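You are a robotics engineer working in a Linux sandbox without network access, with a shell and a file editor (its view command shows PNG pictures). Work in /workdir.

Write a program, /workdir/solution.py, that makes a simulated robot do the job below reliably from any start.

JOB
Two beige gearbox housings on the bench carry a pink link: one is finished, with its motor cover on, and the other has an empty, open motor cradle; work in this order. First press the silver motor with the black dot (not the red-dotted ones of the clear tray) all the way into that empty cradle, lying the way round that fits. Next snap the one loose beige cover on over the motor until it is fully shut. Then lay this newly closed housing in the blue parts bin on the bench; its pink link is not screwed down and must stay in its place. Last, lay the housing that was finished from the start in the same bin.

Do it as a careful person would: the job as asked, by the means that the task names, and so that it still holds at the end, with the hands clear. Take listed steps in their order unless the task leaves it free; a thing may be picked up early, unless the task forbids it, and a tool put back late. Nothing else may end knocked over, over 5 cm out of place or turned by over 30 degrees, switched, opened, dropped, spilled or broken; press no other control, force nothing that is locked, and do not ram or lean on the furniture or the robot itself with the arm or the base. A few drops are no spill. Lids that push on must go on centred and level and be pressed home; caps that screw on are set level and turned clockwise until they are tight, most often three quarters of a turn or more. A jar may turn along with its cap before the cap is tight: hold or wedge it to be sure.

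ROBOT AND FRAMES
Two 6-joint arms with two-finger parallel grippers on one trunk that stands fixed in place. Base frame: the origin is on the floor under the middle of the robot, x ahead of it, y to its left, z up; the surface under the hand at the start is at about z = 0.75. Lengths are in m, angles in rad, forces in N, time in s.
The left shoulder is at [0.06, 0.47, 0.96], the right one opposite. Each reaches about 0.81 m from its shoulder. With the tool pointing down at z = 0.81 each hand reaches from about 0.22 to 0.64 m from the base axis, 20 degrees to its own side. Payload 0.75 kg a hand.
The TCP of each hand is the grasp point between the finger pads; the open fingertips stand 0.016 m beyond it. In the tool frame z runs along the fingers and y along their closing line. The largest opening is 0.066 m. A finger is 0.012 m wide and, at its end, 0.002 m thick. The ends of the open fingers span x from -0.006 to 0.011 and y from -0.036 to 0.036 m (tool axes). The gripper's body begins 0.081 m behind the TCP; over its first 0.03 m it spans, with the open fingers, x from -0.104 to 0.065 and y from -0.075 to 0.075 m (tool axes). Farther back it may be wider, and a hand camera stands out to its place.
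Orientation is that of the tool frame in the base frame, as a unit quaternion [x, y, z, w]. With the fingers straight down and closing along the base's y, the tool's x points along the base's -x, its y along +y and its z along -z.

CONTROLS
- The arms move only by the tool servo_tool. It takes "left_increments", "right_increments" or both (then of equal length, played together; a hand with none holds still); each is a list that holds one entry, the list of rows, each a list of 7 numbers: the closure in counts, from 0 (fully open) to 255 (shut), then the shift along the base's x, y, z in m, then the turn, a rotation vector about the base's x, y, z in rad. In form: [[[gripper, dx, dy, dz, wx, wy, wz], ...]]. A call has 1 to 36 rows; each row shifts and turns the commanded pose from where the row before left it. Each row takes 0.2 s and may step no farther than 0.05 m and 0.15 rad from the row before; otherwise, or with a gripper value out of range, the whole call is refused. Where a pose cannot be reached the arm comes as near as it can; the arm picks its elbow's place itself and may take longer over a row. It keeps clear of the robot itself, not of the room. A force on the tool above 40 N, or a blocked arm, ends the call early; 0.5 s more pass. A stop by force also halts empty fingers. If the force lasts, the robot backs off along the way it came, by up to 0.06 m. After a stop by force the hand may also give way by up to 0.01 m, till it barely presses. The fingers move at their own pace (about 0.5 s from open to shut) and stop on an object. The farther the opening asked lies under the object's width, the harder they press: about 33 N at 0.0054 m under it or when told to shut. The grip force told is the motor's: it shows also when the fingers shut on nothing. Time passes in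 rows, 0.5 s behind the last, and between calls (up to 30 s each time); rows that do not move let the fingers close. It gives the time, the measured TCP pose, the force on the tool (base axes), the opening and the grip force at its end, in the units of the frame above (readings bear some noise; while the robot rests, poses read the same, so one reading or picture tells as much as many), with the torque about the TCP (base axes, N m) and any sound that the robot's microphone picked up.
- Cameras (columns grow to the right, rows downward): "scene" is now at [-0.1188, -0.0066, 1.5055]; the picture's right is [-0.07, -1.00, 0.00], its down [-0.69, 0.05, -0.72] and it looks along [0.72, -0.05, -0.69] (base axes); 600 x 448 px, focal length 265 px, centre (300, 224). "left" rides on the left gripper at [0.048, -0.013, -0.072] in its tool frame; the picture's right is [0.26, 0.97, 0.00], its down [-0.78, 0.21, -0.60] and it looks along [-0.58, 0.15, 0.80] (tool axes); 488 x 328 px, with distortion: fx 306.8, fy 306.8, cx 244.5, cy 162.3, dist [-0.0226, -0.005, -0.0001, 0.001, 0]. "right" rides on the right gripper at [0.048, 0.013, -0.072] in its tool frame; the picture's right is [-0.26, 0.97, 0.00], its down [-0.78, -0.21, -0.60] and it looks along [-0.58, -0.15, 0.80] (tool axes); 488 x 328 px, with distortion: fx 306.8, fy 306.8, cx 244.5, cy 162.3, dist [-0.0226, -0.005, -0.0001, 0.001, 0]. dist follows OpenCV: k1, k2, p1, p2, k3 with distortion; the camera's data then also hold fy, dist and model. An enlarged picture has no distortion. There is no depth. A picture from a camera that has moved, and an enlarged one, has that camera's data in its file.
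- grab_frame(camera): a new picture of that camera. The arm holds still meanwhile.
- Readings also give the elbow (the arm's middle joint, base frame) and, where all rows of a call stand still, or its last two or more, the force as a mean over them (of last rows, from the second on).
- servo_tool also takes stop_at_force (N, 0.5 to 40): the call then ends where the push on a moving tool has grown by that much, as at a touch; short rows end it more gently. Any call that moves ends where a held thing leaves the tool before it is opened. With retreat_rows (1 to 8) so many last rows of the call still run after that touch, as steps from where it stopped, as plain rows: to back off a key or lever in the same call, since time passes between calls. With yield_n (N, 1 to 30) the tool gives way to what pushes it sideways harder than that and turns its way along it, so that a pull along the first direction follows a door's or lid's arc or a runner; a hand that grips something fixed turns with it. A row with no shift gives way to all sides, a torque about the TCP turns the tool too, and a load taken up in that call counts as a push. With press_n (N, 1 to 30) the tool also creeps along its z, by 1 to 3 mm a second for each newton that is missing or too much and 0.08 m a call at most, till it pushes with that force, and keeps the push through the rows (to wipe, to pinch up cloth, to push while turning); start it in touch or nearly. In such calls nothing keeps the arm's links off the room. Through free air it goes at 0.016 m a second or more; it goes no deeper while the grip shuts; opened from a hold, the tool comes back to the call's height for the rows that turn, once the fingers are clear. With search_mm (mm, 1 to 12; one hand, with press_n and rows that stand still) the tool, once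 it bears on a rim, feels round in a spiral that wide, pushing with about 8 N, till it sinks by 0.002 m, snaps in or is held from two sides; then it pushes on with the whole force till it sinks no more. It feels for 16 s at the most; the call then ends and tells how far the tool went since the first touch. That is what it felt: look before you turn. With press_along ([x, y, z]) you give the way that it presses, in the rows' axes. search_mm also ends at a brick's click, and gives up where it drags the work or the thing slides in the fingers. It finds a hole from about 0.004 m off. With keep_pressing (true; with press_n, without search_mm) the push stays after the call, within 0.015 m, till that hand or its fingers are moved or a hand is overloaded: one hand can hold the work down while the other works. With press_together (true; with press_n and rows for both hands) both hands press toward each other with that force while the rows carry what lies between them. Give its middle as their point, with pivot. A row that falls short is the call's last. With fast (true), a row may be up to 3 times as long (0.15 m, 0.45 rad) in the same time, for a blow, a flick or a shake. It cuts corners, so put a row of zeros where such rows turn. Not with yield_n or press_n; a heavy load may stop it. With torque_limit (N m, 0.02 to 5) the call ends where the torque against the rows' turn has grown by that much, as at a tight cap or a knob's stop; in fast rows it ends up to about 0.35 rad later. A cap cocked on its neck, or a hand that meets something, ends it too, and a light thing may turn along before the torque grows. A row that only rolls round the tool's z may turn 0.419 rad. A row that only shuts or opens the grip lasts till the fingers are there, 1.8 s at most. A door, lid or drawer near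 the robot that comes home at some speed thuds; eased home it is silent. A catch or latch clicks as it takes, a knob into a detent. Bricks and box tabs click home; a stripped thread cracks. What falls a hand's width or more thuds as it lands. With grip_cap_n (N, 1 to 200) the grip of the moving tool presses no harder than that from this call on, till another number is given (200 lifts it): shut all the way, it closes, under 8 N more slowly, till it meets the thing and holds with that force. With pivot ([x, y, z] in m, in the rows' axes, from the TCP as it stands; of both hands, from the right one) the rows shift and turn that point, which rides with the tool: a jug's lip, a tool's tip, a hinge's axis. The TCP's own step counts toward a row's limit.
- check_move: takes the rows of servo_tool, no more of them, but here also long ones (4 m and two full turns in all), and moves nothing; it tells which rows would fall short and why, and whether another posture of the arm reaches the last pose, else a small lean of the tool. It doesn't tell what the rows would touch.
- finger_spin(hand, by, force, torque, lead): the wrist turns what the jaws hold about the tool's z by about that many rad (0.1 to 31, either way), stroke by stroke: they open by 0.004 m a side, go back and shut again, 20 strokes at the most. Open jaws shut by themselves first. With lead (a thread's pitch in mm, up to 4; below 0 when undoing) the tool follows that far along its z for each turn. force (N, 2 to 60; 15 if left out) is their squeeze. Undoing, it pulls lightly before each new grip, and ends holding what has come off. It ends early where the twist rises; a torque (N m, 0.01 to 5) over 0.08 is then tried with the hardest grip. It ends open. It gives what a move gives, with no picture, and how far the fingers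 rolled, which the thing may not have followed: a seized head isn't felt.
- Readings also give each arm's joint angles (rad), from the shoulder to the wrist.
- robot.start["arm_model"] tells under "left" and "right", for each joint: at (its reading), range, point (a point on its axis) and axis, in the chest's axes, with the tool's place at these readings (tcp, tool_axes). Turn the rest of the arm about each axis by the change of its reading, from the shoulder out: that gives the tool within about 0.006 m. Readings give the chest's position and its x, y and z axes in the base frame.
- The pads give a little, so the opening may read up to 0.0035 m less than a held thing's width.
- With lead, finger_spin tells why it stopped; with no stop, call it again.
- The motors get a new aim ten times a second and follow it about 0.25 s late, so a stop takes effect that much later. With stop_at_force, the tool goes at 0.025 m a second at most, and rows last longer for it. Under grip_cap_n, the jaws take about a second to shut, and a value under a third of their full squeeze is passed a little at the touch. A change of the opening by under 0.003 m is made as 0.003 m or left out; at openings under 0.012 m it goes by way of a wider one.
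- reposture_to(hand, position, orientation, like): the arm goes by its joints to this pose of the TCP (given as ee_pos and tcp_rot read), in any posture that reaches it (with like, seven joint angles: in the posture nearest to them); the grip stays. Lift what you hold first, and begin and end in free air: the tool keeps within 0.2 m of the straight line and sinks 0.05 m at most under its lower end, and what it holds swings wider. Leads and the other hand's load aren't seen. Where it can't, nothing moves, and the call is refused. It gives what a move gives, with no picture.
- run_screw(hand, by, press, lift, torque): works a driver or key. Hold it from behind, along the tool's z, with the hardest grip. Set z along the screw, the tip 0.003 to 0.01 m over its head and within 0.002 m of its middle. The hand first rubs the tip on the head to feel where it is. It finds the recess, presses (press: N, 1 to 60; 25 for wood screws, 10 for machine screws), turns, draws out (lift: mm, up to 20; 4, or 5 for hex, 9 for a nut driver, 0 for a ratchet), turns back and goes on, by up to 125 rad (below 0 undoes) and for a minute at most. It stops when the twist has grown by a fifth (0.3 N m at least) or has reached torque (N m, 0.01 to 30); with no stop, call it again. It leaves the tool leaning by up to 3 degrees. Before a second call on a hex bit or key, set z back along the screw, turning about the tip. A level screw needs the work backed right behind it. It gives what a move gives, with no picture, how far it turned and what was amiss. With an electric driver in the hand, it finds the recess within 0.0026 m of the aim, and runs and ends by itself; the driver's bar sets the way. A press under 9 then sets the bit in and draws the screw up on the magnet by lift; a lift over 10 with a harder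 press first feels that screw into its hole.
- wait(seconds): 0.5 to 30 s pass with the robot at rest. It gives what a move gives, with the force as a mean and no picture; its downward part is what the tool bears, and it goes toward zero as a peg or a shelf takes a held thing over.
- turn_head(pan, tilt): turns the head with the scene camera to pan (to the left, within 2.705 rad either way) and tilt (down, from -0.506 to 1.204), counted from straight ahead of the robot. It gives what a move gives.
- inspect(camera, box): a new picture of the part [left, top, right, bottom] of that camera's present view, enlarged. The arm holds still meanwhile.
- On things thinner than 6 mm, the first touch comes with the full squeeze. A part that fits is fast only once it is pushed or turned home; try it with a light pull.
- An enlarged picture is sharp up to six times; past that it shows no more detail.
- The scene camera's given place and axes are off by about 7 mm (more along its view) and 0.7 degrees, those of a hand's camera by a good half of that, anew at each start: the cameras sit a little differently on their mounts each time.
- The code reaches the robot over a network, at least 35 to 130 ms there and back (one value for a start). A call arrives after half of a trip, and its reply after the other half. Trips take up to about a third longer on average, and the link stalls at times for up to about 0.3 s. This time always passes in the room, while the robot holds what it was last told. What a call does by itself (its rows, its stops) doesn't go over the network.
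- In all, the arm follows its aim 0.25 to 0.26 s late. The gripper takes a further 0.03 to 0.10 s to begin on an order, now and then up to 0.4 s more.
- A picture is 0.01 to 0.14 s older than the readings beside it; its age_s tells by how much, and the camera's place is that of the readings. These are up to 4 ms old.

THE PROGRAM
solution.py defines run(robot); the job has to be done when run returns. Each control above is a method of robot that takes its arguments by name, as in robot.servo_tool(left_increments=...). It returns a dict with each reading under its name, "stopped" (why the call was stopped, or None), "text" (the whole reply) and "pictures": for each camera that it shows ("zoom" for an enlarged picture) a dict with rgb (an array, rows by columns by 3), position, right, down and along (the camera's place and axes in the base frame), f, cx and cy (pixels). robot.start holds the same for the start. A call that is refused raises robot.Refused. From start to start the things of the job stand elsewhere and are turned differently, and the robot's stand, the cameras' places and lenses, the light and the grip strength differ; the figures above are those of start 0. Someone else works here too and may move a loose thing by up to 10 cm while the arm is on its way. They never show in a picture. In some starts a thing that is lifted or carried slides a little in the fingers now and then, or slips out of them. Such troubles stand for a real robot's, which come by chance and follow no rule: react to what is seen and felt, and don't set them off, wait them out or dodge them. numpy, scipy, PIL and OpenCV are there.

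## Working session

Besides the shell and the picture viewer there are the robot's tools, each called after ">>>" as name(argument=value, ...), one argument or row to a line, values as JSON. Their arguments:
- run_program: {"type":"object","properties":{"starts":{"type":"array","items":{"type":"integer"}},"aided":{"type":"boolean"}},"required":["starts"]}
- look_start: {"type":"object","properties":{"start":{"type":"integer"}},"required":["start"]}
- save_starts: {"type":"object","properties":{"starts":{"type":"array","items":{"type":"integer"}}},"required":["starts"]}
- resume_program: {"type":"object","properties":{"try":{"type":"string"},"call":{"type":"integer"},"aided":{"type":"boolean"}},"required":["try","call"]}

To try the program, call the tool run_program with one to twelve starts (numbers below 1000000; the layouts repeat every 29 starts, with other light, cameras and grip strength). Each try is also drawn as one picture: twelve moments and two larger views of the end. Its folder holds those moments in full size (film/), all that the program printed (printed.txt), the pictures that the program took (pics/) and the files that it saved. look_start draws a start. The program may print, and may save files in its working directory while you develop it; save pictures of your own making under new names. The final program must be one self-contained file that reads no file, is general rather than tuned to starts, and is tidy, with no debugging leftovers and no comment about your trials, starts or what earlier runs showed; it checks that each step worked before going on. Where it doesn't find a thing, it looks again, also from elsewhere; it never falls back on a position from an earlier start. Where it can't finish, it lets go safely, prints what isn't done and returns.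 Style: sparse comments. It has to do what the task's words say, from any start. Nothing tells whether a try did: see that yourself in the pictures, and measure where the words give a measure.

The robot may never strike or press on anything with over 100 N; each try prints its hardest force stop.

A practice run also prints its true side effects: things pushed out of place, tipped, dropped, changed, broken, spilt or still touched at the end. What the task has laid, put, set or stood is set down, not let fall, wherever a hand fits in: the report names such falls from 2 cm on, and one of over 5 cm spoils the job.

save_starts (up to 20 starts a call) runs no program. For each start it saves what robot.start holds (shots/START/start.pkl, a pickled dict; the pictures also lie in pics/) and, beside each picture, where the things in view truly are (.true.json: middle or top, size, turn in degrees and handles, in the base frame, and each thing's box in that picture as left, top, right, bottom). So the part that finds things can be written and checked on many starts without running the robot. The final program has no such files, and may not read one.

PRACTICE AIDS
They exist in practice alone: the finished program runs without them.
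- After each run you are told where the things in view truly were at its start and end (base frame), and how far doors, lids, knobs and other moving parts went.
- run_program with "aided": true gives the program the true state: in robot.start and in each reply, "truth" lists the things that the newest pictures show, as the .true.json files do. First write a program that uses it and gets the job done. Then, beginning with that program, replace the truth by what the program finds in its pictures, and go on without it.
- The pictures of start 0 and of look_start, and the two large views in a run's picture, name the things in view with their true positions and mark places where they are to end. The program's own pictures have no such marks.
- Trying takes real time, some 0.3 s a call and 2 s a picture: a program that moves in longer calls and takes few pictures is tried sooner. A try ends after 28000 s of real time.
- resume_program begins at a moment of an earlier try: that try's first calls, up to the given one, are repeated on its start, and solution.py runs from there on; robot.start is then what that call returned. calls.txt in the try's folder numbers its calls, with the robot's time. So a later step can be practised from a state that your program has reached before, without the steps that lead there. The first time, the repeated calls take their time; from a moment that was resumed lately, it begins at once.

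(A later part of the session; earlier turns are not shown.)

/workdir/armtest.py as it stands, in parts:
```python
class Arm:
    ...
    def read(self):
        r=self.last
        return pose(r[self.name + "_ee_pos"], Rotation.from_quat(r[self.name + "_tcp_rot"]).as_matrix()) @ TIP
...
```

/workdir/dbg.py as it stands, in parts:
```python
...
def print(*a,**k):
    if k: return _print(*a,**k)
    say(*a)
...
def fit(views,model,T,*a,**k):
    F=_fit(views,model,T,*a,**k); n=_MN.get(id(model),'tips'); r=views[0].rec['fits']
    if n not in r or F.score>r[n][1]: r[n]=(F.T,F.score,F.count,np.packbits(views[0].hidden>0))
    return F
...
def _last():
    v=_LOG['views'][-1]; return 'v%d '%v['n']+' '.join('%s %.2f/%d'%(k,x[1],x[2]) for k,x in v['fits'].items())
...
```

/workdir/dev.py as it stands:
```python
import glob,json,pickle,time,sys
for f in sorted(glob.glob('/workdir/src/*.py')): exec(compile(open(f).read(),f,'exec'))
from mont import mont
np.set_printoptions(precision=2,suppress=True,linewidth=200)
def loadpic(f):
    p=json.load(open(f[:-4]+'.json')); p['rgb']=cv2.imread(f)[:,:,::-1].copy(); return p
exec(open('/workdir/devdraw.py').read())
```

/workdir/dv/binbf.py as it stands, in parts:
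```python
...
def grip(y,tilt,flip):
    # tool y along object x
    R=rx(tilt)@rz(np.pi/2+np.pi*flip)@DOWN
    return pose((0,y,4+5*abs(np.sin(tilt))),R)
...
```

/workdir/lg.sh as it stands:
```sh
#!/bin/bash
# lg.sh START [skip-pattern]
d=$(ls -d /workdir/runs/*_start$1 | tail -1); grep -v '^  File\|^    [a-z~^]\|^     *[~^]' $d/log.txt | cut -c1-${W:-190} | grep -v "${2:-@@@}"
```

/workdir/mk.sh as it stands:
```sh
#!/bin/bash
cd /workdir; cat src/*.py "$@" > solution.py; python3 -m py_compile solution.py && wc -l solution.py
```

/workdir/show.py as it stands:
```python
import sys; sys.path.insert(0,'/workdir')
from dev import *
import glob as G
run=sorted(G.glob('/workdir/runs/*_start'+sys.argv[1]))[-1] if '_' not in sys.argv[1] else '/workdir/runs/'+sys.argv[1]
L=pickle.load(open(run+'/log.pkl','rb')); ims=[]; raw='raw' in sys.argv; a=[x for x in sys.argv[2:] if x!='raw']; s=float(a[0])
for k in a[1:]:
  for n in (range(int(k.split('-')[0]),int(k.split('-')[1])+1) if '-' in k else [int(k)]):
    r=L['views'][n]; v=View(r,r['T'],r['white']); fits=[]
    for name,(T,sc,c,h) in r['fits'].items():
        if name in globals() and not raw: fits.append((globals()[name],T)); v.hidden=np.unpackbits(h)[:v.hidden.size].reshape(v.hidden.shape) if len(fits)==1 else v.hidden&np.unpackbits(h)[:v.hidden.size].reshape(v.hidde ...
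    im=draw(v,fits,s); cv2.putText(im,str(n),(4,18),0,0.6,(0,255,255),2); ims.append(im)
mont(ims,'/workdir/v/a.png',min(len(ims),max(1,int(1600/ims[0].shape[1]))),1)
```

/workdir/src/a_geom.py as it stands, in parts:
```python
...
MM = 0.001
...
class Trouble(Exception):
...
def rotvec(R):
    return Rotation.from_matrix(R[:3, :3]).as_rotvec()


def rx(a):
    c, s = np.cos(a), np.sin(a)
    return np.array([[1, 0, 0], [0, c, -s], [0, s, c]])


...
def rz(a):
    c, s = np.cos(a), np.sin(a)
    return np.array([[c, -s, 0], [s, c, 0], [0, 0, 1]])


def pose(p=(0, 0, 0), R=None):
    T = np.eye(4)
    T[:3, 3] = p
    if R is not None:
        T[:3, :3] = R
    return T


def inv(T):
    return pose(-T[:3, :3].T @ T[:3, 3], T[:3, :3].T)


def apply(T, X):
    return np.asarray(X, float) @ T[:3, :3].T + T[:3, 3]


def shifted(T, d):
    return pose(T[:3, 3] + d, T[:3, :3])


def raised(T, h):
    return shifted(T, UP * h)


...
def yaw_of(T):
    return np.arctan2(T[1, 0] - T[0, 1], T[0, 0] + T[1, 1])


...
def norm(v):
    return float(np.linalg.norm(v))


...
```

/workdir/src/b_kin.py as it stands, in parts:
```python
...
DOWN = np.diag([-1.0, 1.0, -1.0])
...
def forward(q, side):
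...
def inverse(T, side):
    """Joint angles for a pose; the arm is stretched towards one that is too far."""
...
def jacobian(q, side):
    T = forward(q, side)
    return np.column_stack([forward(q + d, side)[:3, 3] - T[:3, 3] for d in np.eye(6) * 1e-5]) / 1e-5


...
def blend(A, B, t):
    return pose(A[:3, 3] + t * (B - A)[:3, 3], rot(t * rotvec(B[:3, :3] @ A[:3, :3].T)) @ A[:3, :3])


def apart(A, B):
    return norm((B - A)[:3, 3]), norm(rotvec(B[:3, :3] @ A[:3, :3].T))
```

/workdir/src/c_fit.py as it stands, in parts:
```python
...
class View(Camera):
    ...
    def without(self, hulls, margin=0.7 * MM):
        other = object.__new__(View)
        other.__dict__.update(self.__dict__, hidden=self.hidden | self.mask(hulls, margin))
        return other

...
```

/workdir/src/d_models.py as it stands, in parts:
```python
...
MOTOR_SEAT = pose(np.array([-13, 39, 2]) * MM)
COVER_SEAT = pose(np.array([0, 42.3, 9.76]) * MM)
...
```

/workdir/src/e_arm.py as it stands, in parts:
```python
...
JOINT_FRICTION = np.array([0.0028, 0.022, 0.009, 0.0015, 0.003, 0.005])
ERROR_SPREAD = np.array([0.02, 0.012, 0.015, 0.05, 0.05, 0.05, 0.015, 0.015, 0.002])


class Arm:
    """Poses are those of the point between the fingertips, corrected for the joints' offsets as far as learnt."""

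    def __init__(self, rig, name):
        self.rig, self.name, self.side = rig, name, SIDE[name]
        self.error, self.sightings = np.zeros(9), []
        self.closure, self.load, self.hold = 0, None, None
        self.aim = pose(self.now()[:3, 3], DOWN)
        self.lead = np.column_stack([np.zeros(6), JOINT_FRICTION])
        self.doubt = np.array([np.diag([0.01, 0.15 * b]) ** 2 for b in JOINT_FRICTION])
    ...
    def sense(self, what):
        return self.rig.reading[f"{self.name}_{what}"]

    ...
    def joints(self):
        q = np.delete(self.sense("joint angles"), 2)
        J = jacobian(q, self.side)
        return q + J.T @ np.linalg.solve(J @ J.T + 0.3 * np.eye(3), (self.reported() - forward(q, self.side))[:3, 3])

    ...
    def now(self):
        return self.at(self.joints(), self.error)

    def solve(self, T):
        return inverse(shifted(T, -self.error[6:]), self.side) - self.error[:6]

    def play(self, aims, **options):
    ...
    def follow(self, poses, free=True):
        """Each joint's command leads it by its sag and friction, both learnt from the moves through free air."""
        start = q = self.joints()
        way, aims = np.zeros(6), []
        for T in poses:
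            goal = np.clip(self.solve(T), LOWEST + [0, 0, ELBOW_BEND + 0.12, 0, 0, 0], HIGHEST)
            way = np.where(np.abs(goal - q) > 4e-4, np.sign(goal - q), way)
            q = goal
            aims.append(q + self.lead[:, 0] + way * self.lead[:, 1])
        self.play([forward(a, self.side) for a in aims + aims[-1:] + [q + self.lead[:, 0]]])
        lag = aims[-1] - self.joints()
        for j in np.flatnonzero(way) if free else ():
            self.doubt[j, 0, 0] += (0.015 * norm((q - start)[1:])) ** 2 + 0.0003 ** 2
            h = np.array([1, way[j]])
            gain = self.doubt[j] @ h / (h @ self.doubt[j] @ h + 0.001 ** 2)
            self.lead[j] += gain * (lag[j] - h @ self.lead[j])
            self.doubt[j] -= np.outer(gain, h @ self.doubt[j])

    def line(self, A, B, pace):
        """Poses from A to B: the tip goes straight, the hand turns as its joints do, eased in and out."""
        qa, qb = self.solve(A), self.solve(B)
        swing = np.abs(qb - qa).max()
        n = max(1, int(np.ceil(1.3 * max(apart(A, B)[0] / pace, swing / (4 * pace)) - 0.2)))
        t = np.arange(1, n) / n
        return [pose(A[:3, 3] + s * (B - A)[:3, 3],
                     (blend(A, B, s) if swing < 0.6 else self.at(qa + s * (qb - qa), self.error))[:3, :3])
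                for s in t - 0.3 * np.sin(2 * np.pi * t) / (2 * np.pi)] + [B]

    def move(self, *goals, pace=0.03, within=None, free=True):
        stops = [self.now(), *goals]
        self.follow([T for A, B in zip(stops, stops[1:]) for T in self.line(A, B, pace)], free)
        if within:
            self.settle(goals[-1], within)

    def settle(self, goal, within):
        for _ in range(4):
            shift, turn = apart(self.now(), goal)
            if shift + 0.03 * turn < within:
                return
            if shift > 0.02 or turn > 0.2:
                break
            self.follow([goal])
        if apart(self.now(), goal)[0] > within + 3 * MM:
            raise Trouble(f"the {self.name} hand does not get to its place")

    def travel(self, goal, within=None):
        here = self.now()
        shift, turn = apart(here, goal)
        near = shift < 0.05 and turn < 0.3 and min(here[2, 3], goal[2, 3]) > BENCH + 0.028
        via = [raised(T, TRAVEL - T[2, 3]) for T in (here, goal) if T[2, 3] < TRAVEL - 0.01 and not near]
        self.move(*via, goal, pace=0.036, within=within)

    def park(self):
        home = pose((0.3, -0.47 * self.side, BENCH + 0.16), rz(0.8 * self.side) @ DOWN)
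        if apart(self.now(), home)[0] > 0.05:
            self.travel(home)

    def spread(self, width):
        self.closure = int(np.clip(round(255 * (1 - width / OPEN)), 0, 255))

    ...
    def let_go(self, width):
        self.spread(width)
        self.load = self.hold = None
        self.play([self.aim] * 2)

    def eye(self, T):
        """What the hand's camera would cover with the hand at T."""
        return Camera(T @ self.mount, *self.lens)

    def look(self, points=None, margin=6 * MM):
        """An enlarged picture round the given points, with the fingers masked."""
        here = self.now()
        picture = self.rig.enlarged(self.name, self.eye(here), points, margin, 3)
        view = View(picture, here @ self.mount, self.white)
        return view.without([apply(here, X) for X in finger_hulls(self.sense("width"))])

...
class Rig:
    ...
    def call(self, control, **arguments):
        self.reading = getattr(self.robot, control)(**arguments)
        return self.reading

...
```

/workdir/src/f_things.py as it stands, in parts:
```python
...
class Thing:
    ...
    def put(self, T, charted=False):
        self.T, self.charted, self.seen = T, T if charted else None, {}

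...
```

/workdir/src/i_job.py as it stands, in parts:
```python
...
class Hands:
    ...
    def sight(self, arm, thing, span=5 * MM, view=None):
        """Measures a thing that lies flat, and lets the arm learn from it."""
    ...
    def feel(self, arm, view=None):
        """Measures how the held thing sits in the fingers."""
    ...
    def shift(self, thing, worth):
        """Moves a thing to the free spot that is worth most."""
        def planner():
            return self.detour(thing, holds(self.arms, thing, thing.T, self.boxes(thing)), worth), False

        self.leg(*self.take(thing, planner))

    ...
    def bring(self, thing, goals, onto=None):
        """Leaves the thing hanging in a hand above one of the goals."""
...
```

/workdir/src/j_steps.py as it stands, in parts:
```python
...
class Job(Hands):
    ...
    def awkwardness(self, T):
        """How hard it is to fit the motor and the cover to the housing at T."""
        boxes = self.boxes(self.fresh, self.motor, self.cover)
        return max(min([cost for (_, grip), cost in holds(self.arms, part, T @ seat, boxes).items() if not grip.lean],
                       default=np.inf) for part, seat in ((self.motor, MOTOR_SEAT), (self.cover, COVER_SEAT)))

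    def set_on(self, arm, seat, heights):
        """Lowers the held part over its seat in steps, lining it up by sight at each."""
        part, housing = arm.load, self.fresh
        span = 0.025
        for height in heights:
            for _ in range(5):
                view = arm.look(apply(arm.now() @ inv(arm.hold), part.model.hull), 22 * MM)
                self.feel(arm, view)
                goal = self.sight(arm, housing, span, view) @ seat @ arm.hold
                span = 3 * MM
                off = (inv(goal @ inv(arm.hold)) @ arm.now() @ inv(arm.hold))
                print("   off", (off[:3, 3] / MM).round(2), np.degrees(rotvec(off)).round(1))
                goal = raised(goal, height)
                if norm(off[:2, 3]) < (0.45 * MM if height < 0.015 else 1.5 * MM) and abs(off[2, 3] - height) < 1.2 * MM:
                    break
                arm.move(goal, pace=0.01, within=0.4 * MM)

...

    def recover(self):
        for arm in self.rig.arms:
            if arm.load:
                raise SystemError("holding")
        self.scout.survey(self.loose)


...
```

```bash
cd /workdir && python3 - <<'EOF'
s=open('src/e_arm.py').read()
a=s.index("        lag = aims[-1] - self.joints()\n"); b=s.index("    def line(self")
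s=s[:a]+'''        reached = self.joints()
        self.doubt[:, 0, 0] += (0.015 * norm((reached - start)[1:])) ** 2 + 0.0003 ** 2
        for j in np.flatnonzero((way != 0) & (np.abs(reached - start) > 0.01)) if free else ():
            h = np.array([1, way[j]])
            gain = self.doubt[j] @ h / (h @ self.doubt[j] @ h + 0.0018 ** 2)
            self.lead[j] += gain * np.clip(aims[-1][j] - reached[j] - h @ self.lead[j], -0.02, 0.02)
            self.doubt[j] -= np.outer(gain, h @ self.doubt[j])

'''+s[b:]
a=s.index("    def settle(self"); b=s.index("    def travel(self")
s=s[:a]+'''    def settle(self, goal, within):
        """Creeps to within the given distances along the goal's axes: a joint that is off is urged till it gives."""
        within = np.broadcast_to(within, 3)
        way, urge = np.zeros(6), np.zeros(6)
        for _ in range(24):
            q, miss = self.joints(), (goal - self.now())[:3, 3]
            off = np.abs(miss @ goal[:3, :3]) / within
            step = self.solve(goal) - q
            if norm(miss) > 0.025 or np.abs(step).max() > 0.25:
                break
            step[3:] *= np.abs(step[3:]) > 0.008 + 8 * within.min()
            if off.max() < 1 and not step[3:].any():
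                return
            J = jacobian(q, self.side)
            step[:3] = np.linalg.solve(J[:, :3].T @ J[:, :3] + 0.001 * np.eye(3), J[:, :3].T @ (miss - J[:, 3:] @ step[3:]))
            step[:3] *= (np.abs(goal[:3, :3].T @ J[:, :3] * step[:3]) / within[:, None]).max(0) > 0.33
            urge = np.where(np.sign(step) == way, np.minimum(urge + CREEP, 6 * CREEP), -2 * CREEP)
            way = np.sign(step)
            self.play([forward(q + step + self.lead[:, 0] + way * (self.lead[:, 1] + urge), self.side)])
        if apart(self.now(), goal)[0] > within.max() + 3 * MM:
            raise Trouble(f"the {self.name} hand does not get to its place")

'''+s[b:]
s=s.replace("ERROR_SPREAD =","CREEP = np.array([0.001, 0.0025, 0.0015, 0.002, 0.002, 0.003])\nERROR_SPREAD =")
open('src/e_arm.py','w').write(s)
EOF
cat > exp5.py <<'EOF'

def run(robot):
    rig=Rig(robot); out=open('log.txt','w'); np.set_printoptions(precision=1,suppress=True,linewidth=250)
    n=[0]; call=rig.call
    def c(*a,**k): n[0]+=1; return call(*a,**k)
    rig.call=c; rng=np.random.default_rng(0)
    for arm,other in (rig.arms,rig.arms[::-1]):
        other.park()
        for p,yaw in (((0.29,-0.17,0.80),1.0),((0.36,-0.03,0.80),0.3),((0.3,0.03,0.80),2.0)):
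            G=pose(np.array(p)*[1,arm.side,1],rz(yaw*arm.side)@DOWN)
            arm.travel(raised(G,0.03)); res=[]; ns=[]; first=[]
            arm.move(G); first=(arm.now()-G)[:3,3]*1e3
            for k in range(7):
                S=shifted(G,rng.uniform(-1.5,1.5,3)*MM*(k>0)); n[0]=0
                arm.settle(S,np.array([0.3,1,1])*MM); ns.append(n[0]); res.append(np.r_[(inv(S)@arm.now())[:3,3]*1e3,np.degrees(apart(S,arm.now())[1])])
            print(arm.name,p,'first',first,'n',ns,'max',np.abs(res).max(0),'lead',arm.lead.T.ravel()*1e3,file=out,flush=True)
EOF
./mk.sh exp5.py
```

```text
1370 solution.py
```

>>> run_program(
  starts=[21],
)

```text
start 21: the program ran to its end; ended at 685 s after 758 calls; force stops 0; side effects: none; picture: runs/020_start21/film.png
truly, at the start (base frame, m): black-dotted motor middle [0.28, -0.028, 0.757], turned 80.0 degrees; motor cradle of the housing with a loose link top [0.285, -0.176, 0.752], turned 171.0 degrees; housing with a loose link middle [0.275, -0.138, 0.761], turned 171.0 degrees; pin bin top [0.52, -0.06, 0.754], turned 90.0 degrees; closed motor housing middle [0.308, 0.105, 0.761], turned 179.0 degrees; motor cover middle [0.31, 0.064, 0.767], turned 179.0 degrees; toy motor middle [0.323, 0.069, 0.759], turned 179.0 degrees; motor cover middle [0.37, 0.05, 0.756], turned 90.0 degrees; pin bin middle [0.52, -0.06, 0.787], turned 90.0 degrees; bare housing middle [0.511, 0.196, 0.761], turned 81.0 degrees; reject dish middle [0.49, -0.215, 0.762], turned 90.0 degrees; marker pen middle [0.56, -0.22, 0.759], turned 102.0 degrees; screw tray middle [0.565, 0.325, 0.758], turned 93.0 degrees; toy motor middle [0.675, -0.169, 0.772], turned 92.0 degrees; parts scale middle [0.545, -0.42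, 0.759], turned 90.0 degrees; toy motor middle [0.675, -0.194, 0.772], turned 91.0 degrees
truly, at the end (base frame, m): black-dotted motor middle [0.28, -0.028, 0.757], turned 80.0 degrees; motor cradle of the housing with a loose link top [0.285, -0.176, 0.752], turned 171.0 degrees; housing with a loose link middle [0.275, -0.138, 0.761], turned 171.0 degrees; closed motor housing middle [0.308, 0.105, 0.761], turned 179.0 degrees; motor cover middle [0.31, 0.064, 0.767], turned 179.0 degrees; toy motor middle [0.323, 0.069, 0.759], turned 179.0 degrees; motor cover middle [0.37, 0.05, 0.756], turned 90.0 degrees; pin bin middle [0.52, -0.06, 0.787], turned 90.0 degrees; reject dish middle [0.49, -0.215, 0.762], turned 90.0 degrees; parts scale middle [0.545, -0.42, 0.759], turned 90.0 degrees; marker pen middle [0.56, -0.22, 0.759], turned 102.0 degrees; bare housing middle [0.511, 0.196, 0.761], turned 81.0 degrees; rubber stamp middle [0.6, -0.57, 0.789], turned -180.0 degrees; ink pad middle [0.525, -0.675, 0.758], turned 90.0 degrees; parts scale tare button middle [0.631, -0.365, 0.769], slid to -0.0 (shut 0.0, open 0.002); toy motor middle [0.675, -0.169, 0.772], turned 92.0 degrees
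truly, parts that move: parts scale tare button slides from 0 (shut) to 2 (open) mm: -0 at the start, -0 to -0 on the way, -0 at the end
```

```bash
cd /workdir && W=250 ./lg.sh 21
```

```text
right (0.29, -0.17, 0.8) first [-1.   0.8  0.5] n [24, 24, 13, 24, 24, 24, 22] max [0.9 1.4 1.  1.1] lead [  4.1  -3.3  -1.4   0.  -18.8  10.7   2.8  21.9   9.    1.5   3.    4.6]
right (0.36, -0.03, 0.8) first [ 0.7  0.3 -0.7] n [24, 5, 1, 5, 24, 24, 8] max [1.8 0.8 0.8 0.7] lead [ -2.1 -11.  -10.7   0.1  -9.6   3.2   2.8  21.9   9.    1.5   3.    4.6]
right (0.3, 0.03, 0.8) first [-0.8  0.6 -0.1] n [24, 6, 24, 24, 24, 24, 24] max [1.6 1.5 1.6 0.9] lead [  2.3 -24.7   8.8   0.1 -18.9   6.1   2.8  21.9   9.    1.5   3.    4.1]
left (0.29, -0.17, 0.8) first [-3.1 -0.1 -0.2] n [24, 24, 24, 24, 24, 24, 24] max [1.5 2.4 1.  0.9] lead [  3.4   4.9   0.5   0.  -25.2   7.7   2.8  20.8   9.    1.5   3.    5. ]
left (0.36, -0.03, 0.8) first [-0.5  1.  -0.8] n [3, 15, 1, 14, 8, 4, 6] max [0.3 0.7 1.  0.7] lead [ -0.9  -0.  -14.9  -2.9 -10.1   3.2   2.8  20.8   9.    1.5   3.    5. ]
left (0.3, 0.03, 0.8) first [-1.  -0.4  0.8] n [24, 24, 11, 15, 7, 24, 24] max [1.5 1.2 1.3 0.7] lead [  1.6 -13.    4.9  -2.9 -30.8   3.9   2.8  20.8   9.    1.5   3.    5. ]
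```

```bash
cd /workdir && cat > exp5.py <<'EOF'

def run(robot):
    rig=Rig(robot); out=open('log.txt','w'); np.set_printoptions(precision=1,suppress=True,linewidth=250,formatter={'float':lambda x:'%5.1f'%x})
    arm,other=rig.arms; other.park()
    G=pose((0.29,-0.17,0.80),rz(1.0)@DOWN)
    arm.travel(raised(G,0.03)); arm.move(G)
    play=arm.play
    def p(aims,**k):
        q=arm.joints(); play(aims,**k); c=inverse(aims[-1],1)
        print('cmd-q-sag',(c-q-arm.lead[:,0])*1e3,'moved',(arm.joints()-q)*1e3,'miss',(inv(G)@arm.now())[:3,3]*1e3,file=out,flush=True)
    arm.play=p
    arm.settle(G,np.array([0.3,1,1])*MM)
EOF
./mk.sh exp5.py
```

```text
1366 solution.py
```

>>> run_program(
  starts=[21],
)

```text
start 21: the program ran to its end; ended at 30 s after 27 calls; force stops 0; side effects: none; picture: runs/021_start21/film.png
truly, at the start (base frame, m): black-dotted motor middle [0.28, -0.028, 0.757], turned 80.0 degrees; motor cradle of the housing with a loose link top [0.285, -0.176, 0.752], turned 171.0 degrees; housing with a loose link middle [0.275, -0.138, 0.761], turned 171.0 degrees; pin bin top [0.52, -0.06, 0.754], turned 90.0 degrees; closed motor housing middle [0.308, 0.105, 0.761], turned 179.0 degrees; motor cover middle [0.31, 0.064, 0.767], turned 179.0 degrees; toy motor middle [0.323, 0.069, 0.759], turned 179.0 degrees; motor cover middle [0.37, 0.05, 0.756], turned 90.0 degrees; pin bin middle [0.52, -0.06, 0.787], turned 90.0 degrees; bare housing middle [0.511, 0.196, 0.761], turned 81.0 degrees; reject dish middle [0.49, -0.215, 0.762], turned 90.0 degrees; marker pen middle [0.56, -0.22, 0.759], turned 102.0 degrees; screw tray middle [0.565, 0.325, 0.758], turned 93.0 degrees; toy motor middle [0.675, -0.169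, 0.772], turned 92.0 degrees; parts scale middle [0.545, -0.42, 0.759], turned 90.0 degrees; toy motor middle [0.675, -0.194, 0.772], turned 91.0 degrees
truly, at the end (base frame, m): black-dotted motor middle [0.28, -0.028, 0.757], turned 80.0 degrees; motor cradle of the housing with a loose link top [0.285, -0.176, 0.752], turned 171.0 degrees; housing with a loose link middle [0.275, -0.138, 0.761], turned 171.0 degrees; pin bin top [0.52, -0.06, 0.754], turned 90.0 degrees; closed motor housing middle [0.308, 0.105, 0.761], turned 179.0 degrees; crank link middle [0.259, -0.152, 0.767], turned 171.0 degrees; reject dish middle [0.49, -0.215, 0.762], turned 90.0 degrees; motor cover middle [0.31, 0.064, 0.767], turned 179.0 degrees; motor cover middle [0.37, 0.05, 0.756], turned 90.0 degrees; toy motor middle [0.323, 0.069, 0.759], turned 179.0 degrees; pin bin middle [0.52, -0.06, 0.787], turned 90.0 degrees; bare housing middle [0.509, 0.447, 0.761], turned 94.0 degrees; marker pen middle [0.56, -0.22, 0.759], turned 102.0 degrees; bare housing middle [0.514, 0.515, 0.761], turned 87.0 degrees; screw tray middle [0.565, 0.325, 0.758], turned 93.0 degrees; parts scale middle [0.545, -0.42, 0.759], turned 90.0 degrees
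```

```bash
cd /workdir && W=250 ./lg.sh 21
```

```text
cmd-q-sag [ -2.9  18.1  -7.7  -0.0  -0.0  -0.0] moved [ -0.4  -0.1  -0.3   4.8   0.8  -0.0] miss [  0.4   1.5  -0.2]
cmd-q-sag [  2.1  21.0  -9.5  -9.5  -0.0  -0.0] moved [ -0.7   2.2  -4.8   0.1   0.1   0.0] miss [ -1.2   1.1  -0.4]
cmd-q-sag [  3.8  -0.0   8.7 -11.6  -0.0   0.0] moved [  4.5   1.4  -0.4  -7.2  -0.1   9.0] miss [ -1.2   1.6   0.0]
cmd-q-sag [ -5.3 -18.8  10.7  -0.0   0.0  -0.0] moved [ -1.8  -1.5   1.6   4.1   0.2   0.0] miss [ -0.7   1.6  -0.2]
cmd-q-sag [ -6.2  -0.0  10.5  -0.0  -0.0   0.0] moved [ -2.9  -0.1   3.8   5.0  -1.0   1.0] miss [  0.7   1.4   0.6]
cmd-q-sag [  3.1  -0.0  -7.7 -11.5  -0.0  -9.7] moved [  1.0  -0.0  -0.0   0.0  -0.0  -1.0] miss [  0.6   1.8   0.6]
cmd-q-sag [  3.0  -0.0  -9.1 -13.5  -0.0   0.0] moved [ -0.1   0.2  -1.8  -0.0   0.1  -0.0] miss [ -0.1   1.7   0.2]
cmd-q-sag [  4.1 -17.6  -0.0 -15.5  -0.0  -0.0] moved [  5.6  -0.4  -0.4  -9.2  -0.1   3.0] miss [ -0.4   2.4   0.0]
cmd-q-sag [ -7.1  -0.0   6.6   0.0  -0.0 -11.7] moved [ -3.5  -1.5   0.4   4.2   0.0  -7.0] miss [ -0.4   1.7  -0.5]
cmd-q-sag [ -6.3  18.0   0.0  -0.0  -0.0  -0.0] moved [ -2.0   0.1  -0.2   3.0  -0.2   4.0] miss [ -0.5   1.4  -0.5]
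cmd-q-sag [  2.0  20.3   6.4  -9.5  -0.0  -0.0] moved [ -0.0   1.8   0.1  -0.0  -1.9   1.0] miss [ -0.6   1.4   0.2]
cmd-q-sag [  3.1 -18.5   9.1 -11.5   0.0  -9.7] moved [  0.0  -2.1   1.8   0.0  -0.1  -1.0] miss [ -0.1   1.4  -0.1]
cmd-q-sag [  4.0  -0.0   0.0 -13.5  -0.0   0.0] moved [  4.1  -0.2  -0.1  -8.9   0.0   1.0] miss [ -0.2   1.6  -0.2]
cmd-q-sag [ -4.9  -0.0   0.0  -0.0  -0.0  -9.7] moved [ -0.3   0.0   0.1   3.9   0.0  -3.0] miss [ -0.2   2.1  -0.2]
cmd-q-sag [ -7.2  -0.0  -0.0   0.0   0.0  -0.0] moved [ -3.5  -0.1   0.0   3.2  -2.0   3.0] miss [ -0.6   1.2  -0.2]
cmd-q-sag [ -6.0  -0.0   7.1  -0.0   0.0  -9.7] moved [ -3.4   0.0   0.0   5.8   0.0  -5.0] miss [ -0.5   0.8  -0.2]
cmd-q-sag [  5.1  -0.0   8.5 -13.4  -0.0   0.0] moved [  5.5  -0.7   0.4  -6.8   0.2   2.0] miss [ -0.5   1.8  -0.4]
cmd-q-sag [ -5.7  17.6   9.6  -0.0  -0.0  -0.0] moved [ -2.2  -0.0   4.9   4.9  -2.1   2.0] miss [  1.1   1.9   0.7]
cmd-q-sag [  1.9  -0.0  -8.9 -11.5  -0.0  -0.0] moved [ -0.3  -0.1  -3.1  -2.1   2.0   1.0] miss [  0.2   1.4  -0.0]
cmd-q-sag [  3.3  17.6  -8.6 -11.4  -0.0  -9.7] moved [  0.3   0.6  -0.6  -1.9  -3.2  -3.0] miss [ -0.6   1.1   0.1]
cmd-q-sag [ -3.9 -17.9   7.6   0.0  -0.0   0.0] moved [ -1.2   0.4  -1.4   3.9   1.2  -0.0] miss [ -0.9   1.3  -0.1]
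cmd-q-sag [  3.1 -20.4   9.6 -11.5  -0.0   0.0] moved [  1.2  -6.7   2.3  -1.9   0.1   7.0] miss [ -1.0   1.5  -2.2]
cmd-q-sag [  2.9  22.6   0.0 -11.6  -0.0 -13.7] moved [  2.0   3.5   0.4  -5.0  -1.2  -9.0] miss [ -0.5   1.5  -0.7]
cmd-q-sag [ -4.7  21.2  -0.0  -0.0  -0.0  -0.0] moved [ -0.3   2.2   0.0   2.9  -0.1  -0.0] miss [ -0.2   1.8   0.1]
```

```bash
cd /workdir && python3 - <<'EOF'
s=open('src/e_arm.py').read()
s=s.replace("for j in np.flatnonzero((way != 0) & (np.abs(reached - start) > 0.01)) if free else ():","for j in np.flatnonzero(WRIST_JOINTS | (way != 0) & (np.abs(reached - start) > 0.01)) if free else ():")
s=s.replace("CREEP = np.array([0.001, 0.0025, 0.0015, 0.002, 0.002, 0.003])","WRIST_JOINTS = np.arange(6) > 2\nCREEP = np.array([0.001, 0.0025, 0.0015, 0.004, 0.004, 0.005])")
a=s.index("        way, urge = np.zeros(6), np.zeros(6)"); b=s.index("        if apart(self.now(), goal)[0] > within.max()")
s=s[:a]+'''        command, way = inverse(self.aim, self.side), np.zeros(6)
        for _ in range(24):
            q, miss = self.joints(), (goal - self.now())[:3, 3]
            step = self.solve(goal) - q
            if norm(miss) > 0.025 or np.abs(step).max() > 0.25:
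                break
            step[3:] *= np.abs(step[3:]) > 0.01 + 8 * within.min()
            if np.all(np.abs(miss @ goal[:3, :3]) < within) and not step[3:].any():
                return
            J = jacobian(q, self.side)
            A = goal[:3, :3].T @ J[:, :3] / within[:, None]
            wanted = (miss - J[:, 3:] @ step[3:]) @ goal[:3, :3] / within
            step[:3] = fewest_joints(A, wanted)
            rest = q + step + self.lead[:, 0]
            turned = (np.sign(step) != way) & ~WRIST_JOINTS
            onset = np.where(step == 0, command - way * self.lead[:, 1] / 2, rest + np.sign(step) * (self.lead[:, 1] - 2 * CREEP))
            way = np.sign(step)
            command = np.clip(np.where(turned, onset, command + way * CREEP), rest - self.lead[:, 1] - 0.02, rest + self.lead[:, 1] + 0.02)
            self.play([forward(command, self.side)])
'''+s[b:]
s=s.replace('''class Arm:
    """Poses''','''def fewest_joints(A, wanted):
    """Solves A x = wanted nearly enough, with as few of the three unknowns as will do."""
    for count in range(4):
        options = [np.linalg.lstsq(A * np.isin(range(3), used), wanted, rcond=1e-3)[0].round(6)
                   for used in itertools.combinations(range(3), count)]
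        x = min(options, key=lambda x: norm(A @ x - wanted))
        if np.abs(A @ x - wanted).max() < 0.7:
            break
    return x


class Arm:
    """Poses''')
open('src/e_arm.py','w').write(s)
EOF
cat > exp5.py <<'EOF'

def run(robot):
    rig=Rig(robot); out=open('log.txt','w'); np.set_printoptions(precision=1,suppress=True,linewidth=250,formatter={'float':lambda x:'%5.1f'%x})
    rng=np.random.default_rng(0); tr=open('trace.txt','w'); n=[0]; cur=[None]
    for arm,other in (rig.arms,rig.arms[::-1]):
        other.park()
        def p(aims,arm=arm,play=arm.play,**k):
            q=arm.joints(); play(aims,**k); c=inverse(aims[-1],arm.side); n[0]+=1
            if cur[0] is not None: print(n[0],'lag',(c-q-arm.lead[:,0])*1e3,'moved',(arm.joints()-q)*1e3,'miss',(inv(cur[0])@arm.now())[:3,3]*1e3,file=tr,flush=True)
        arm.play=p
        for p,yaw in (((0.29,-0.17,0.80),1.0),((0.36,-0.03,0.80),0.3),((0.3,0.03,0.80),2.0)):
            G=pose(np.array(p)*[1,arm.side,1],rz(yaw*arm.side)@DOWN); cur[0]=None
            arm.travel(raised(G,0.03)); res=[]; ns=[]; first=[]
            arm.move(G); first=(arm.now()-G)[:3,3]*1e3
            for k in range(6):
                S=cur[0]=shifted(G,rng.uniform(-1.5,1.5,3)*MM*(k>0)); n[0]=0
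                arm.settle(S,np.array([0.3,1,1])*MM); ns.append(n[0]); res.append(np.r_[(inv(S)@arm.now())[:3,3]*1e3,np.degrees(apart(S,arm.now())[1])])
            print(arm.name,p,'first',first,'n',ns,'max',np.abs(res).max(0),'sag',arm.lead[:,0]*1e3,file=out,flush=True)
EOF
./mk.sh exp5.py
```

```text
1387 solution.py
```

>>> run_program(
  starts=[21],
)

```text
start 21: the program ran to its end; ended at 193 s after 188 calls; force stops 0; side effects: none; picture: runs/022_start21/film.png
truly, at the start (base frame, m): black-dotted motor middle [0.28, -0.028, 0.757], turned 80.0 degrees; motor cradle of the housing with a loose link top [0.285, -0.176, 0.752], turned 171.0 degrees; housing with a loose link middle [0.275, -0.138, 0.761], turned 171.0 degrees; pin bin top [0.52, -0.06, 0.754], turned 90.0 degrees; closed motor housing middle [0.308, 0.105, 0.761], turned 179.0 degrees; motor cover middle [0.31, 0.064, 0.767], turned 179.0 degrees; toy motor middle [0.323, 0.069, 0.759], turned 179.0 degrees; motor cover middle [0.37, 0.05, 0.756], turned 90.0 degrees; pin bin middle [0.52, -0.06, 0.787], turned 90.0 degrees; bare housing middle [0.511, 0.196, 0.761], turned 81.0 degrees; reject dish middle [0.49, -0.215, 0.762], turned 90.0 degrees; marker pen middle [0.56, -0.22, 0.759], turned 102.0 degrees; screw tray middle [0.565, 0.325, 0.758], turned 93.0 degrees; toy motor middle [0.675, -0.169, 0.772], turned 92.0 degrees; parts scale middle [0.545, -0.42, 0.759], turned 90.0 degrees; toy motor middle [0.675, -0.194, 0.772], turned 91.0 degrees
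truly, at the end (base frame, m): black-dotted motor middle [0.28, -0.028, 0.757], turned 80.0 degrees; motor cradle of the housing with a loose link top [0.285, -0.176, 0.752], turned 171.0 degrees; housing with a loose link middle [0.275, -0.138, 0.761], turned 171.0 degrees; closed motor housing middle [0.308, 0.105, 0.761], turned 179.0 degrees; motor cover middle [0.31, 0.064, 0.767], turned 179.0 degrees; toy motor middle [0.323, 0.069, 0.759], turned 179.0 degrees; motor cover middle [0.37, 0.05, 0.756], turned 90.0 degrees; pin bin middle [0.52, -0.06, 0.787], turned 90.0 degrees; reject dish middle [0.49, -0.215, 0.762], turned 90.0 degrees; parts scale middle [0.545, -0.42, 0.759], turned 90.0 degrees; bare housing middle [0.511, 0.196, 0.761], turned 81.0 degrees; marker pen middle [0.56, -0.22, 0.759], turned 102.0 degrees; rubber stamp middle [0.6, -0.57, 0.789], turned -180.0 degrees; ink pad middle [0.525, -0.675, 0.758], turned 90.0 degrees; parts scale tare button middle [0.631, -0.365, 0.769], slid to -0.0 (shut 0.0, open 0.002); toy motor middle [0.675, -0.169, 0.772], turned 92.0 degrees
truly, parts that move: parts scale tare button slides from 0 (shut) to 2 (open) mm: -0 at the start, -0 to -0 on the way, -0 at the end
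```

```bash
cd /workdir && W=250 ./lg.sh 21
```

```text
right (0.29, -0.17, 0.8) first [ -0.3   0.4   0.5] n [0, 6, 15, 4, 2, 2] max [  0.3   0.7   0.7   0.6] sag [  4.2  -3.5  -1.5  -8.2 -18.7  14.6]
right (0.36, -0.03, 0.8) first [  0.4  -1.0   0.7] n [2, 6, 5, 1, 2, 0] max [  0.3   0.9   1.0   0.5] sag [  0.1 -11.0  -6.0  -2.3 -10.2   6.9]
right (0.3, 0.03, 0.8) first [ -0.9  -0.2  -1.1] n [12, 13, 10, 2, 3, 8] max [  0.3   0.8   0.9   0.3] sag [  2.9 -21.0   7.5  -6.6 -22.8   6.3]
left (0.29, -0.17, 0.8) first [ -0.4   1.8  -0.9] n [2, 4, 3, 6, 3, 7] max [  0.3   1.0   1.0   0.4] sag [  1.7   7.5  -1.9 -12.6 -23.9  12.1]
left (0.36, -0.03, 0.8) first [  0.2   0.6   0.3] n [0, 2, 3, 3, 6, 8] max [  0.2   0.6   0.9   0.4] sag [ -0.6  -4.8  -9.1  -0.5 -11.8   2.2]
left (0.3, 0.03, 0.8) first [  0.1  -0.4  -1.1] n [8, 5, 8, 3, 4, 6] max [  0.3   0.8   1.0   0.5] sag [  3.6 -16.9  14.0 -11.0 -33.8   6.7]
```

```bash
cd /workdir && python3 - <<'EOF'
s=open('src/e_arm.py').read()
s=s.replace('''    def travel(self''','''    def bear_on(self, goal, force):
        """Aims at goal, and beyond it by as much as the joints give under a downward force."""
        q = self.solve(goal)
        way = np.sign(q - self.solve(raised(goal, 0.01))) * [0, 1, 0.5, 0, 0, 0]
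        give = -force * jacobian(q, self.side)[2] / STIFFNESS
        self.play([blend(self.aim, forward(q + self.lead[:, 0] + way * self.lead[:, 1] + give, self.side), t) for t in (0.5, 1, 1, 1)])

    def travel(self''')
s=s.replace("WRIST_JOINTS =","STIFFNESS = np.array([200, 200, 220, 50, 50, 50])\nWRIST_JOINTS =",1)
s=s.replace('''        if within:
            self.settle''','''        if within is not None:
            self.settle''')
open('src/e_arm.py','w').write(s)
s=open('src/j_steps.py').read()
a=s.index("    def set_on("); b=s.index("    def recover(")
s=s[:a]+'''    def line_up(self, arm, seat, height, within):
        """Brings the held part to a height over its seat, by sight."""
        part, span = arm.load, 0.025
        for _ in range(8):
            view = arm.look(apply(arm.now() @ inv(arm.hold), part.model.hull), 22 * MM)
            self.feel(arm, view)
            goal = self.sight(arm, self.fresh, span, view) @ seat
            off = inv(raised(goal, height)) @ arm.now() @ inv(arm.hold)
            print("   off", (off[:3, 3] / MM).round(2), np.degrees(rotvec(off)).round(1))
            if np.all(np.abs(off[:3, 3]) < 1.3 * within) and norm(rotvec(off)) < 0.025:
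                return
            span = 3 * MM
            if off[2, 3] > 6 * MM:
                arm.move(raised(goal, height + 1.5 * MM) @ arm.hold, pace=0.01)
            arm.settle(raised(goal, height) @ arm.hold, within[[1, 0, 2]])
        raise Trouble(f"the {part.name} does not come over its seat")

    def press(self, arm, H, width, rise):
        arm.spread(width)
        arm.move(raised(H, rise + 5 * MM), within=1 * MM)
        arm.move(raised(H, rise), pace=0.004, free=False)
        for force in range(0, 30, 3):
            arm.bear_on(H, force)
            r = self.rig.reading
            print("   push", force, (inv(H) @ arm.now())[:3, 3] / MM, arm.sense("mean force"), [l for l in r["text"].split("\\n") if not l.startswith(("left", "right", "chest", "head", "time"))])
            if arm.sense("mean force")[2] > 32:
                break
        arm.bear_on(H, 0)
        arm.move(raised(H, 0.025), free=False)

    def check(self, arm, part, seat):
        view = arm.look(apply(part.T, part.model.hull), 22 * MM)
        base = self.sight(arm, self.fresh, 6 * MM, view.without([apply(part.T, part.model.hull)], 2 * MM))
        found = max((fit([view], part.model, base @ seat @ pose((0, 0, h * MM), rx(a)), (4, 2.5, 1.5, 0.9, 0.6, 0.5), (10, 10, 10, 0.2, 0.2, 0.2))
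                     for h in (0, 3, 6, 9) for a in (0, 0.15, -0.15)), key=lambda f: f.score)
        off = inv(base @ seat) @ found.T
        print("   rests", round(found.score, 2), (off[:3, 3] / MM).round(2), np.degrees(rotvec(off)).round(1), _last())
        if found.score < 0.5:
            raise SystemError("lost")
        part.T = found.T
        return off

    def mount(self, part, seat, height, top, width):
        if self.awkwardness(self.fresh.T) > 3:
            self.shift(self.fresh, self.awkwardness)
        arm, _ = self.bring(part, [self.fresh.T @ seat], self.fresh)
        self.line_up(arm, seat, height, np.array([0.8, 0.25, 0.8] if part is self.motor else [0.4, 0.4, 0.8]) * MM)
        T, H = arm.now() @ inv(arm.hold), arm.now()
        arm.let_go(arm.grip.release)
        print("   opened", (inv(H) @ arm.now())[:3, 3] / MM)
        part.put(T)
        arm.move(raised(H, 0.022), pace=0.01, within=3 * MM)
        arm.spread(0.06)
        arm.move(raised(H, 0.025) @ pose((0.008, 0, 0)))
        off = self.check(arm, part, seat)
        S = self.fresh.T @ seat @ pose((0, 0, top))
        self.press(arm, pose(S[:3, 3], rz(yaw_of(H[:3, :3] @ DOWN)) @ DOWN), width, off[2, 3] + 1 * MM)
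        arm.spread(0.06)
        arm.move(raised(H, 0.025) @ pose((0.008, 0, 0)))
        self.check(arm, part, seat)
        self.loose.remove(part)

    def seat_motor(self):
        self.mount(self.motor, MOTOR_SEAT, 11.5 * MM, 15 * MM, 6 * MM)

    def snap_cover(self):
        self.mount(self.cover, COVER_SEAT, 9 * MM, 12.5 * MM, 26 * MM)

'''+s[b:]
open('src/j_steps.py','w').write(s)
EOF
./mk.sh dbg.py
```

```text
1440 solution.py
```

>>> run_program(
  starts=[21,1],
)

```text
start 21: the program ran to its end; ended at 202 s after 94 calls; force stops 0; side effects: none; picture: runs/023_start21/film.png
truly, at the start (base frame, m): black-dotted motor middle [0.28, -0.028, 0.757], turned 80.0 degrees; motor cradle of the housing with a loose link top [0.285, -0.176, 0.752], turned 171.0 degrees; housing with a loose link middle [0.275, -0.138, 0.761], turned 171.0 degrees; pin bin top [0.52, -0.06, 0.754], turned 90.0 degrees; closed motor housing middle [0.308, 0.105, 0.761], turned 179.0 degrees; motor cover middle [0.31, 0.064, 0.767], turned 179.0 degrees; toy motor middle [0.323, 0.069, 0.759], turned 179.0 degrees; motor cover middle [0.37, 0.05, 0.756], turned 90.0 degrees; pin bin middle [0.52, -0.06, 0.787], turned 90.0 degrees; bare housing middle [0.511, 0.196, 0.761], turned 81.0 degrees; reject dish middle [0.49, -0.215, 0.762], turned 90.0 degrees; marker pen middle [0.56, -0.22, 0.759], turned 102.0 degrees; screw tray middle [0.565, 0.325, 0.758], turned 93.0 degrees; toy motor middle [0.675, -0.169, 0.772], turned 92.0 degrees; parts scale middle [0.545, -0.42, 0.759], turned 90.0 degrees; toy motor middle [0.675, -0.194, 0.772], turned 91.0 degrees
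truly, at the end (base frame, m): black-dotted motor middle [0.208, 0.017, 0.757], turned 79.0 degrees; motor cradle of the housing with a loose link top [0.285, -0.176, 0.752], turned 171.0 degrees; housing with a loose link middle [0.275, -0.138, 0.761], turned 171.0 degrees; pin bin top [0.52, -0.06, 0.754], turned 90.0 degrees; closed motor housing middle [0.308, 0.105, 0.761], turned 179.0 degrees; bare housing middle [0.509, 0.447, 0.761], turned 94.0 degrees; bare housing middle [0.514, 0.515, 0.761], turned 87.0 degrees; parts scale middle [0.545, -0.42, 0.759], turned 90.0 degrees; rubber stamp middle [0.6, -0.57, 0.789], turned -180.0 degrees; steel pin middle [0.575, 0.365, 0.755], turned 130.0 degrees; washer-head screw middle [0.551, 0.312, 0.756], turned -102.0 degrees; reject dish middle [0.49, -0.215, 0.762], turned 90.0 degrees; screw tray middle [0.565, 0.325, 0.758], turned 93.0 degrees; ink pad middle [0.525, -0.675, 0.758], turned 90.0 degrees; parts scale tare button middle [0.631, -0.365, 0.769], slid to -0.0 (shut 0.0, open 0.002); marker pen middle [0.56, -0.22, 0.759], turned 102.0 degrees
truly, parts that move: parts scale tare button slides from 0 (shut) to 2 (open) mm: -0 at the start, -0 to -0 on the way, -0 at the end
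EXC <run_path>.Trouble: the motor is not to be seen

start 1: the program ran to its end; ended at 263 s after 202 calls; force stops 0; side effects: none; picture: runs/023_start1/film.png
truly, at the start (base frame, m): black-dotted motor middle [0.249, -0.078, 0.757], turned 157.0 degrees; motor cradle of the housing with a loose link top [0.349, -0.103, 0.752], turned 1.0 degrees; housing with a loose link middle [0.366, -0.139, 0.761], turned 1.0 degrees; pin bin top [0.52, -0.01, 0.754], turned 90.0 degrees; closed motor housing middle [0.316, 0.22, 0.761], turned -80.0 degrees; motor cover middle [0.37, 0.1, 0.756], turned 90.0 degrees; crank link middle [0.335, 0.209, 0.767], turned -80.0 degrees; washer-head screw middle [0.332, 0.219, 0.766], turned -80.0 degrees; motor cover middle [0.357, 0.23, 0.767], turned -80.0 degrees; toy motor middle [0.349, 0.241, 0.759], turned -80.0 degrees; pin bin middle [0.52, -0.01, 0.787], turned 90.0 degrees; bare housing middle [0.511, 0.246, 0.761], turned 81.0 degrees; crank link middle [0.379, -0.122, 0.767], turned 1.0 degrees; reject dish middle [0.49, -0.165, 0.762], turned 90.0 degrees; marker pen middle [0.56, -0.17, 0.759], turned 102.0 degrees; screw tray middle [0.565, 0.375, 0.758], turned 93.0 degrees
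truly, at the end (base frame, m): black-dotted motor middle [0.344, -0.108, 0.765], turned -4.0 degrees; motor cradle of the housing with a loose link top [0.345, -0.108, 0.752], turned 2.0 degrees; housing with a loose link middle [0.362, -0.144, 0.761], turned 2.0 degrees; closed motor housing middle [0.316, 0.22, 0.761], turned -80.0 degrees; motor cover middle [0.358, -0.103, 0.771], turned 2.0 degrees; crank link middle [0.375, -0.126, 0.767], turned 4.0 degrees; reject dish middle [0.49, -0.165, 0.762], turned 90.0 degrees; pin bin middle [0.52, -0.01, 0.787], turned 90.0 degrees; bare housing middle [0.509, 0.497, 0.761], turned 94.0 degrees; toy motor middle [0.349, 0.241, 0.759], turned -80.0 degrees; motor cover middle [0.357, 0.23, 0.767], turned -80.0 degrees; washer-head screw middle [0.332, 0.219, 0.766], turned -80.0 degrees; bare housing middle [0.514, 0.565, 0.761], turned 87.0 degrees; crank link middle [0.335, 0.209, 0.767], turned -80.0 degrees; toy motor middle [0.675, -0.144, 0.772], turned 91.0 degrees; parts scale middle [0.545, -0.37, 0.759], turned 90.0 degrees
```

```bash
cd /workdir && for s in 21 1; do ./lg.sh $s 'identify\|sight\|true_up\|feel' | head -70; done
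```

```text
  83.0 route motor right cost 0.6 tilt 0 lean 0.0 w20 -> (274.2 -186.8 752.3 | 170.4 t0.0) last=True 
  95.6 take TROUBLE the motor is not where it was v21 MOTOR 0.01/202
  95.6 the motor is not where it was
 202.4 Traceback (most recent call last):
<run_path>.Trouble: the motor is not where it was

During handling of the above exception, another exception occurred:

Traceback (most recent call last):
<run_path>.Trouble: the motor is not to be seen

  74.1 route motor right cost 1.1 tilt 7 lean 0.0 w20 -> (350.6 -89.8 752.0 | 1.7 t0.0) last=True 
  91.3 take motor width 0.0187 hold (0.2 -0.4 6.5 | -90.8 t6.7) 
  97.5    off [-1.05 -1.21 19.09] [-0.6 -0.2 -0.2]
 101.6    off [0.06 0.68 0.75] [0.2 0.2 0.6]
 113.3    off [-0.1   0.27 -0.02] [ 0.1  0.4 -0.1]
 114.4    opened [-0.44 -0.32  0.16]
 117.1    rests 0.94 [-0.26 -2.51  5.72] [-23.7   0.6  -1.2] v25 HOUSING_OPEN 0.92/259 MOTOR 0.94/280
 121.3    push 0 [ 1.39  0.83 -6.75] [-2.71, -3.0, 11.58] []
 122.7    push 3 [ 2.49  0.68 -6.77] [-0.43, 0.73, 15.01] []
 124.0    push 6 [ 2.76  1.14 -6.04] [-0.3, 0.92, 18.38] []
 125.4    push 9 [ 2.86  1.21 -6.25] [-2.87, -3.8, 20.15] []
 126.8    push 12 [ 3.06  0.77 -6.01] [-0.13, 1.17, 23.58] []
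 128.1    push 15 [ 2.76  1.21 -5.97] [6.92, 9.81, 29.42] []
 129.5    push 18 [ 2.85  1.26 -5.81] [9.54, 11.87, 34.14] []
 133.4    rests 0.93 [-0.17 -2.35  5.46] [-23.3   0.4  -1.5] v26 HOUSING_OPEN 0.86/245 MOTOR 0.93/280
 133.4 detour cover left cost 3.0 tilt 0 lean 0.0 w52 -> (290.0 -0.0 750.0 | 90.0 t0.0) cpu 2.2
 133.4 route cover left cost 3.0 tilt 0 lean 0.0 w52 -> (290.0 -0.0 750.0 | 90.0 t0.0) last=False cpu 2.2
 171.0 take cover width 0.0511 hold (-0.5 -7.6 7.7 | -0.6 t0.3) cpu 2.6
 191.4 route cover right cost 1.2 tilt 0 lean 0.0 w52 -> (361.2 -91.3 759.8 | 2.1 t0.0) last=True 
 212.4 take cover width 0.0511 hold (-0.7 -7.6 6.8 | 70.4 t0.2) 
 216.6    off [ 1.12  0.68 14.05] [ 0.9 -0.3 -0.1]
 227.1    off [ 0.73 -0.21  0.34] [-0.   0.3 -0.6]
 233.4    off [ 0.54 -0.25 -0.28] [ 0.   0.4 -0.7]
 235.9    off [ 0.54 -0.18 -0.02] [ 0.2  0.4 -0.6]
 241.4    off [0.32 0.26 0.36] [ 0.2  0.3 -0.6]
 242.7    opened [-1.53 -0.36  0.43]
 245.4    rests 0.86 [ 0.2 -0.9  3.8] [-13.   -0.1  -1.9] v37 HOUSING_OPEN 0.94/71 COVER 0.86/313
 250.9    push 0 [-0.86 -0.45 -5.55] [-1.72, -1.52, 11.64] []
 252.2    push 3 [-0.67 -1.07 -5.43] [1.95, 3.11, 16.01] []
 253.6    push 6 [-0.66 -1.12 -5.44] [-1.64, -1.93, 18.46] []
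 255.0    push 9 [-0.66 -1.13 -5.45] [-2.19, -2.55, 20.06] []
 256.4    push 12 [-0.57 -1.09 -5.69] [-2.07, -2.44, 24.7] []
 257.7    push 15 [-0.44 -1.03 -5.45] [0.11, -0.22, 28.33] []
 259.1    push 18 [-0.4  -1.03 -5.4 ] [2.88, 3.55, 32.63] []
 262.8    rests 0.86 [ 0.24 -2.86  3.85] [-15.8  -0.2  -0.7] v38 HOUSING_OPEN 0.98/66 COVER 0.86/313
```

```bash
cd /workdir && python3 show.py 1 1.6 24 25 raw
```

```text
(no output)
```

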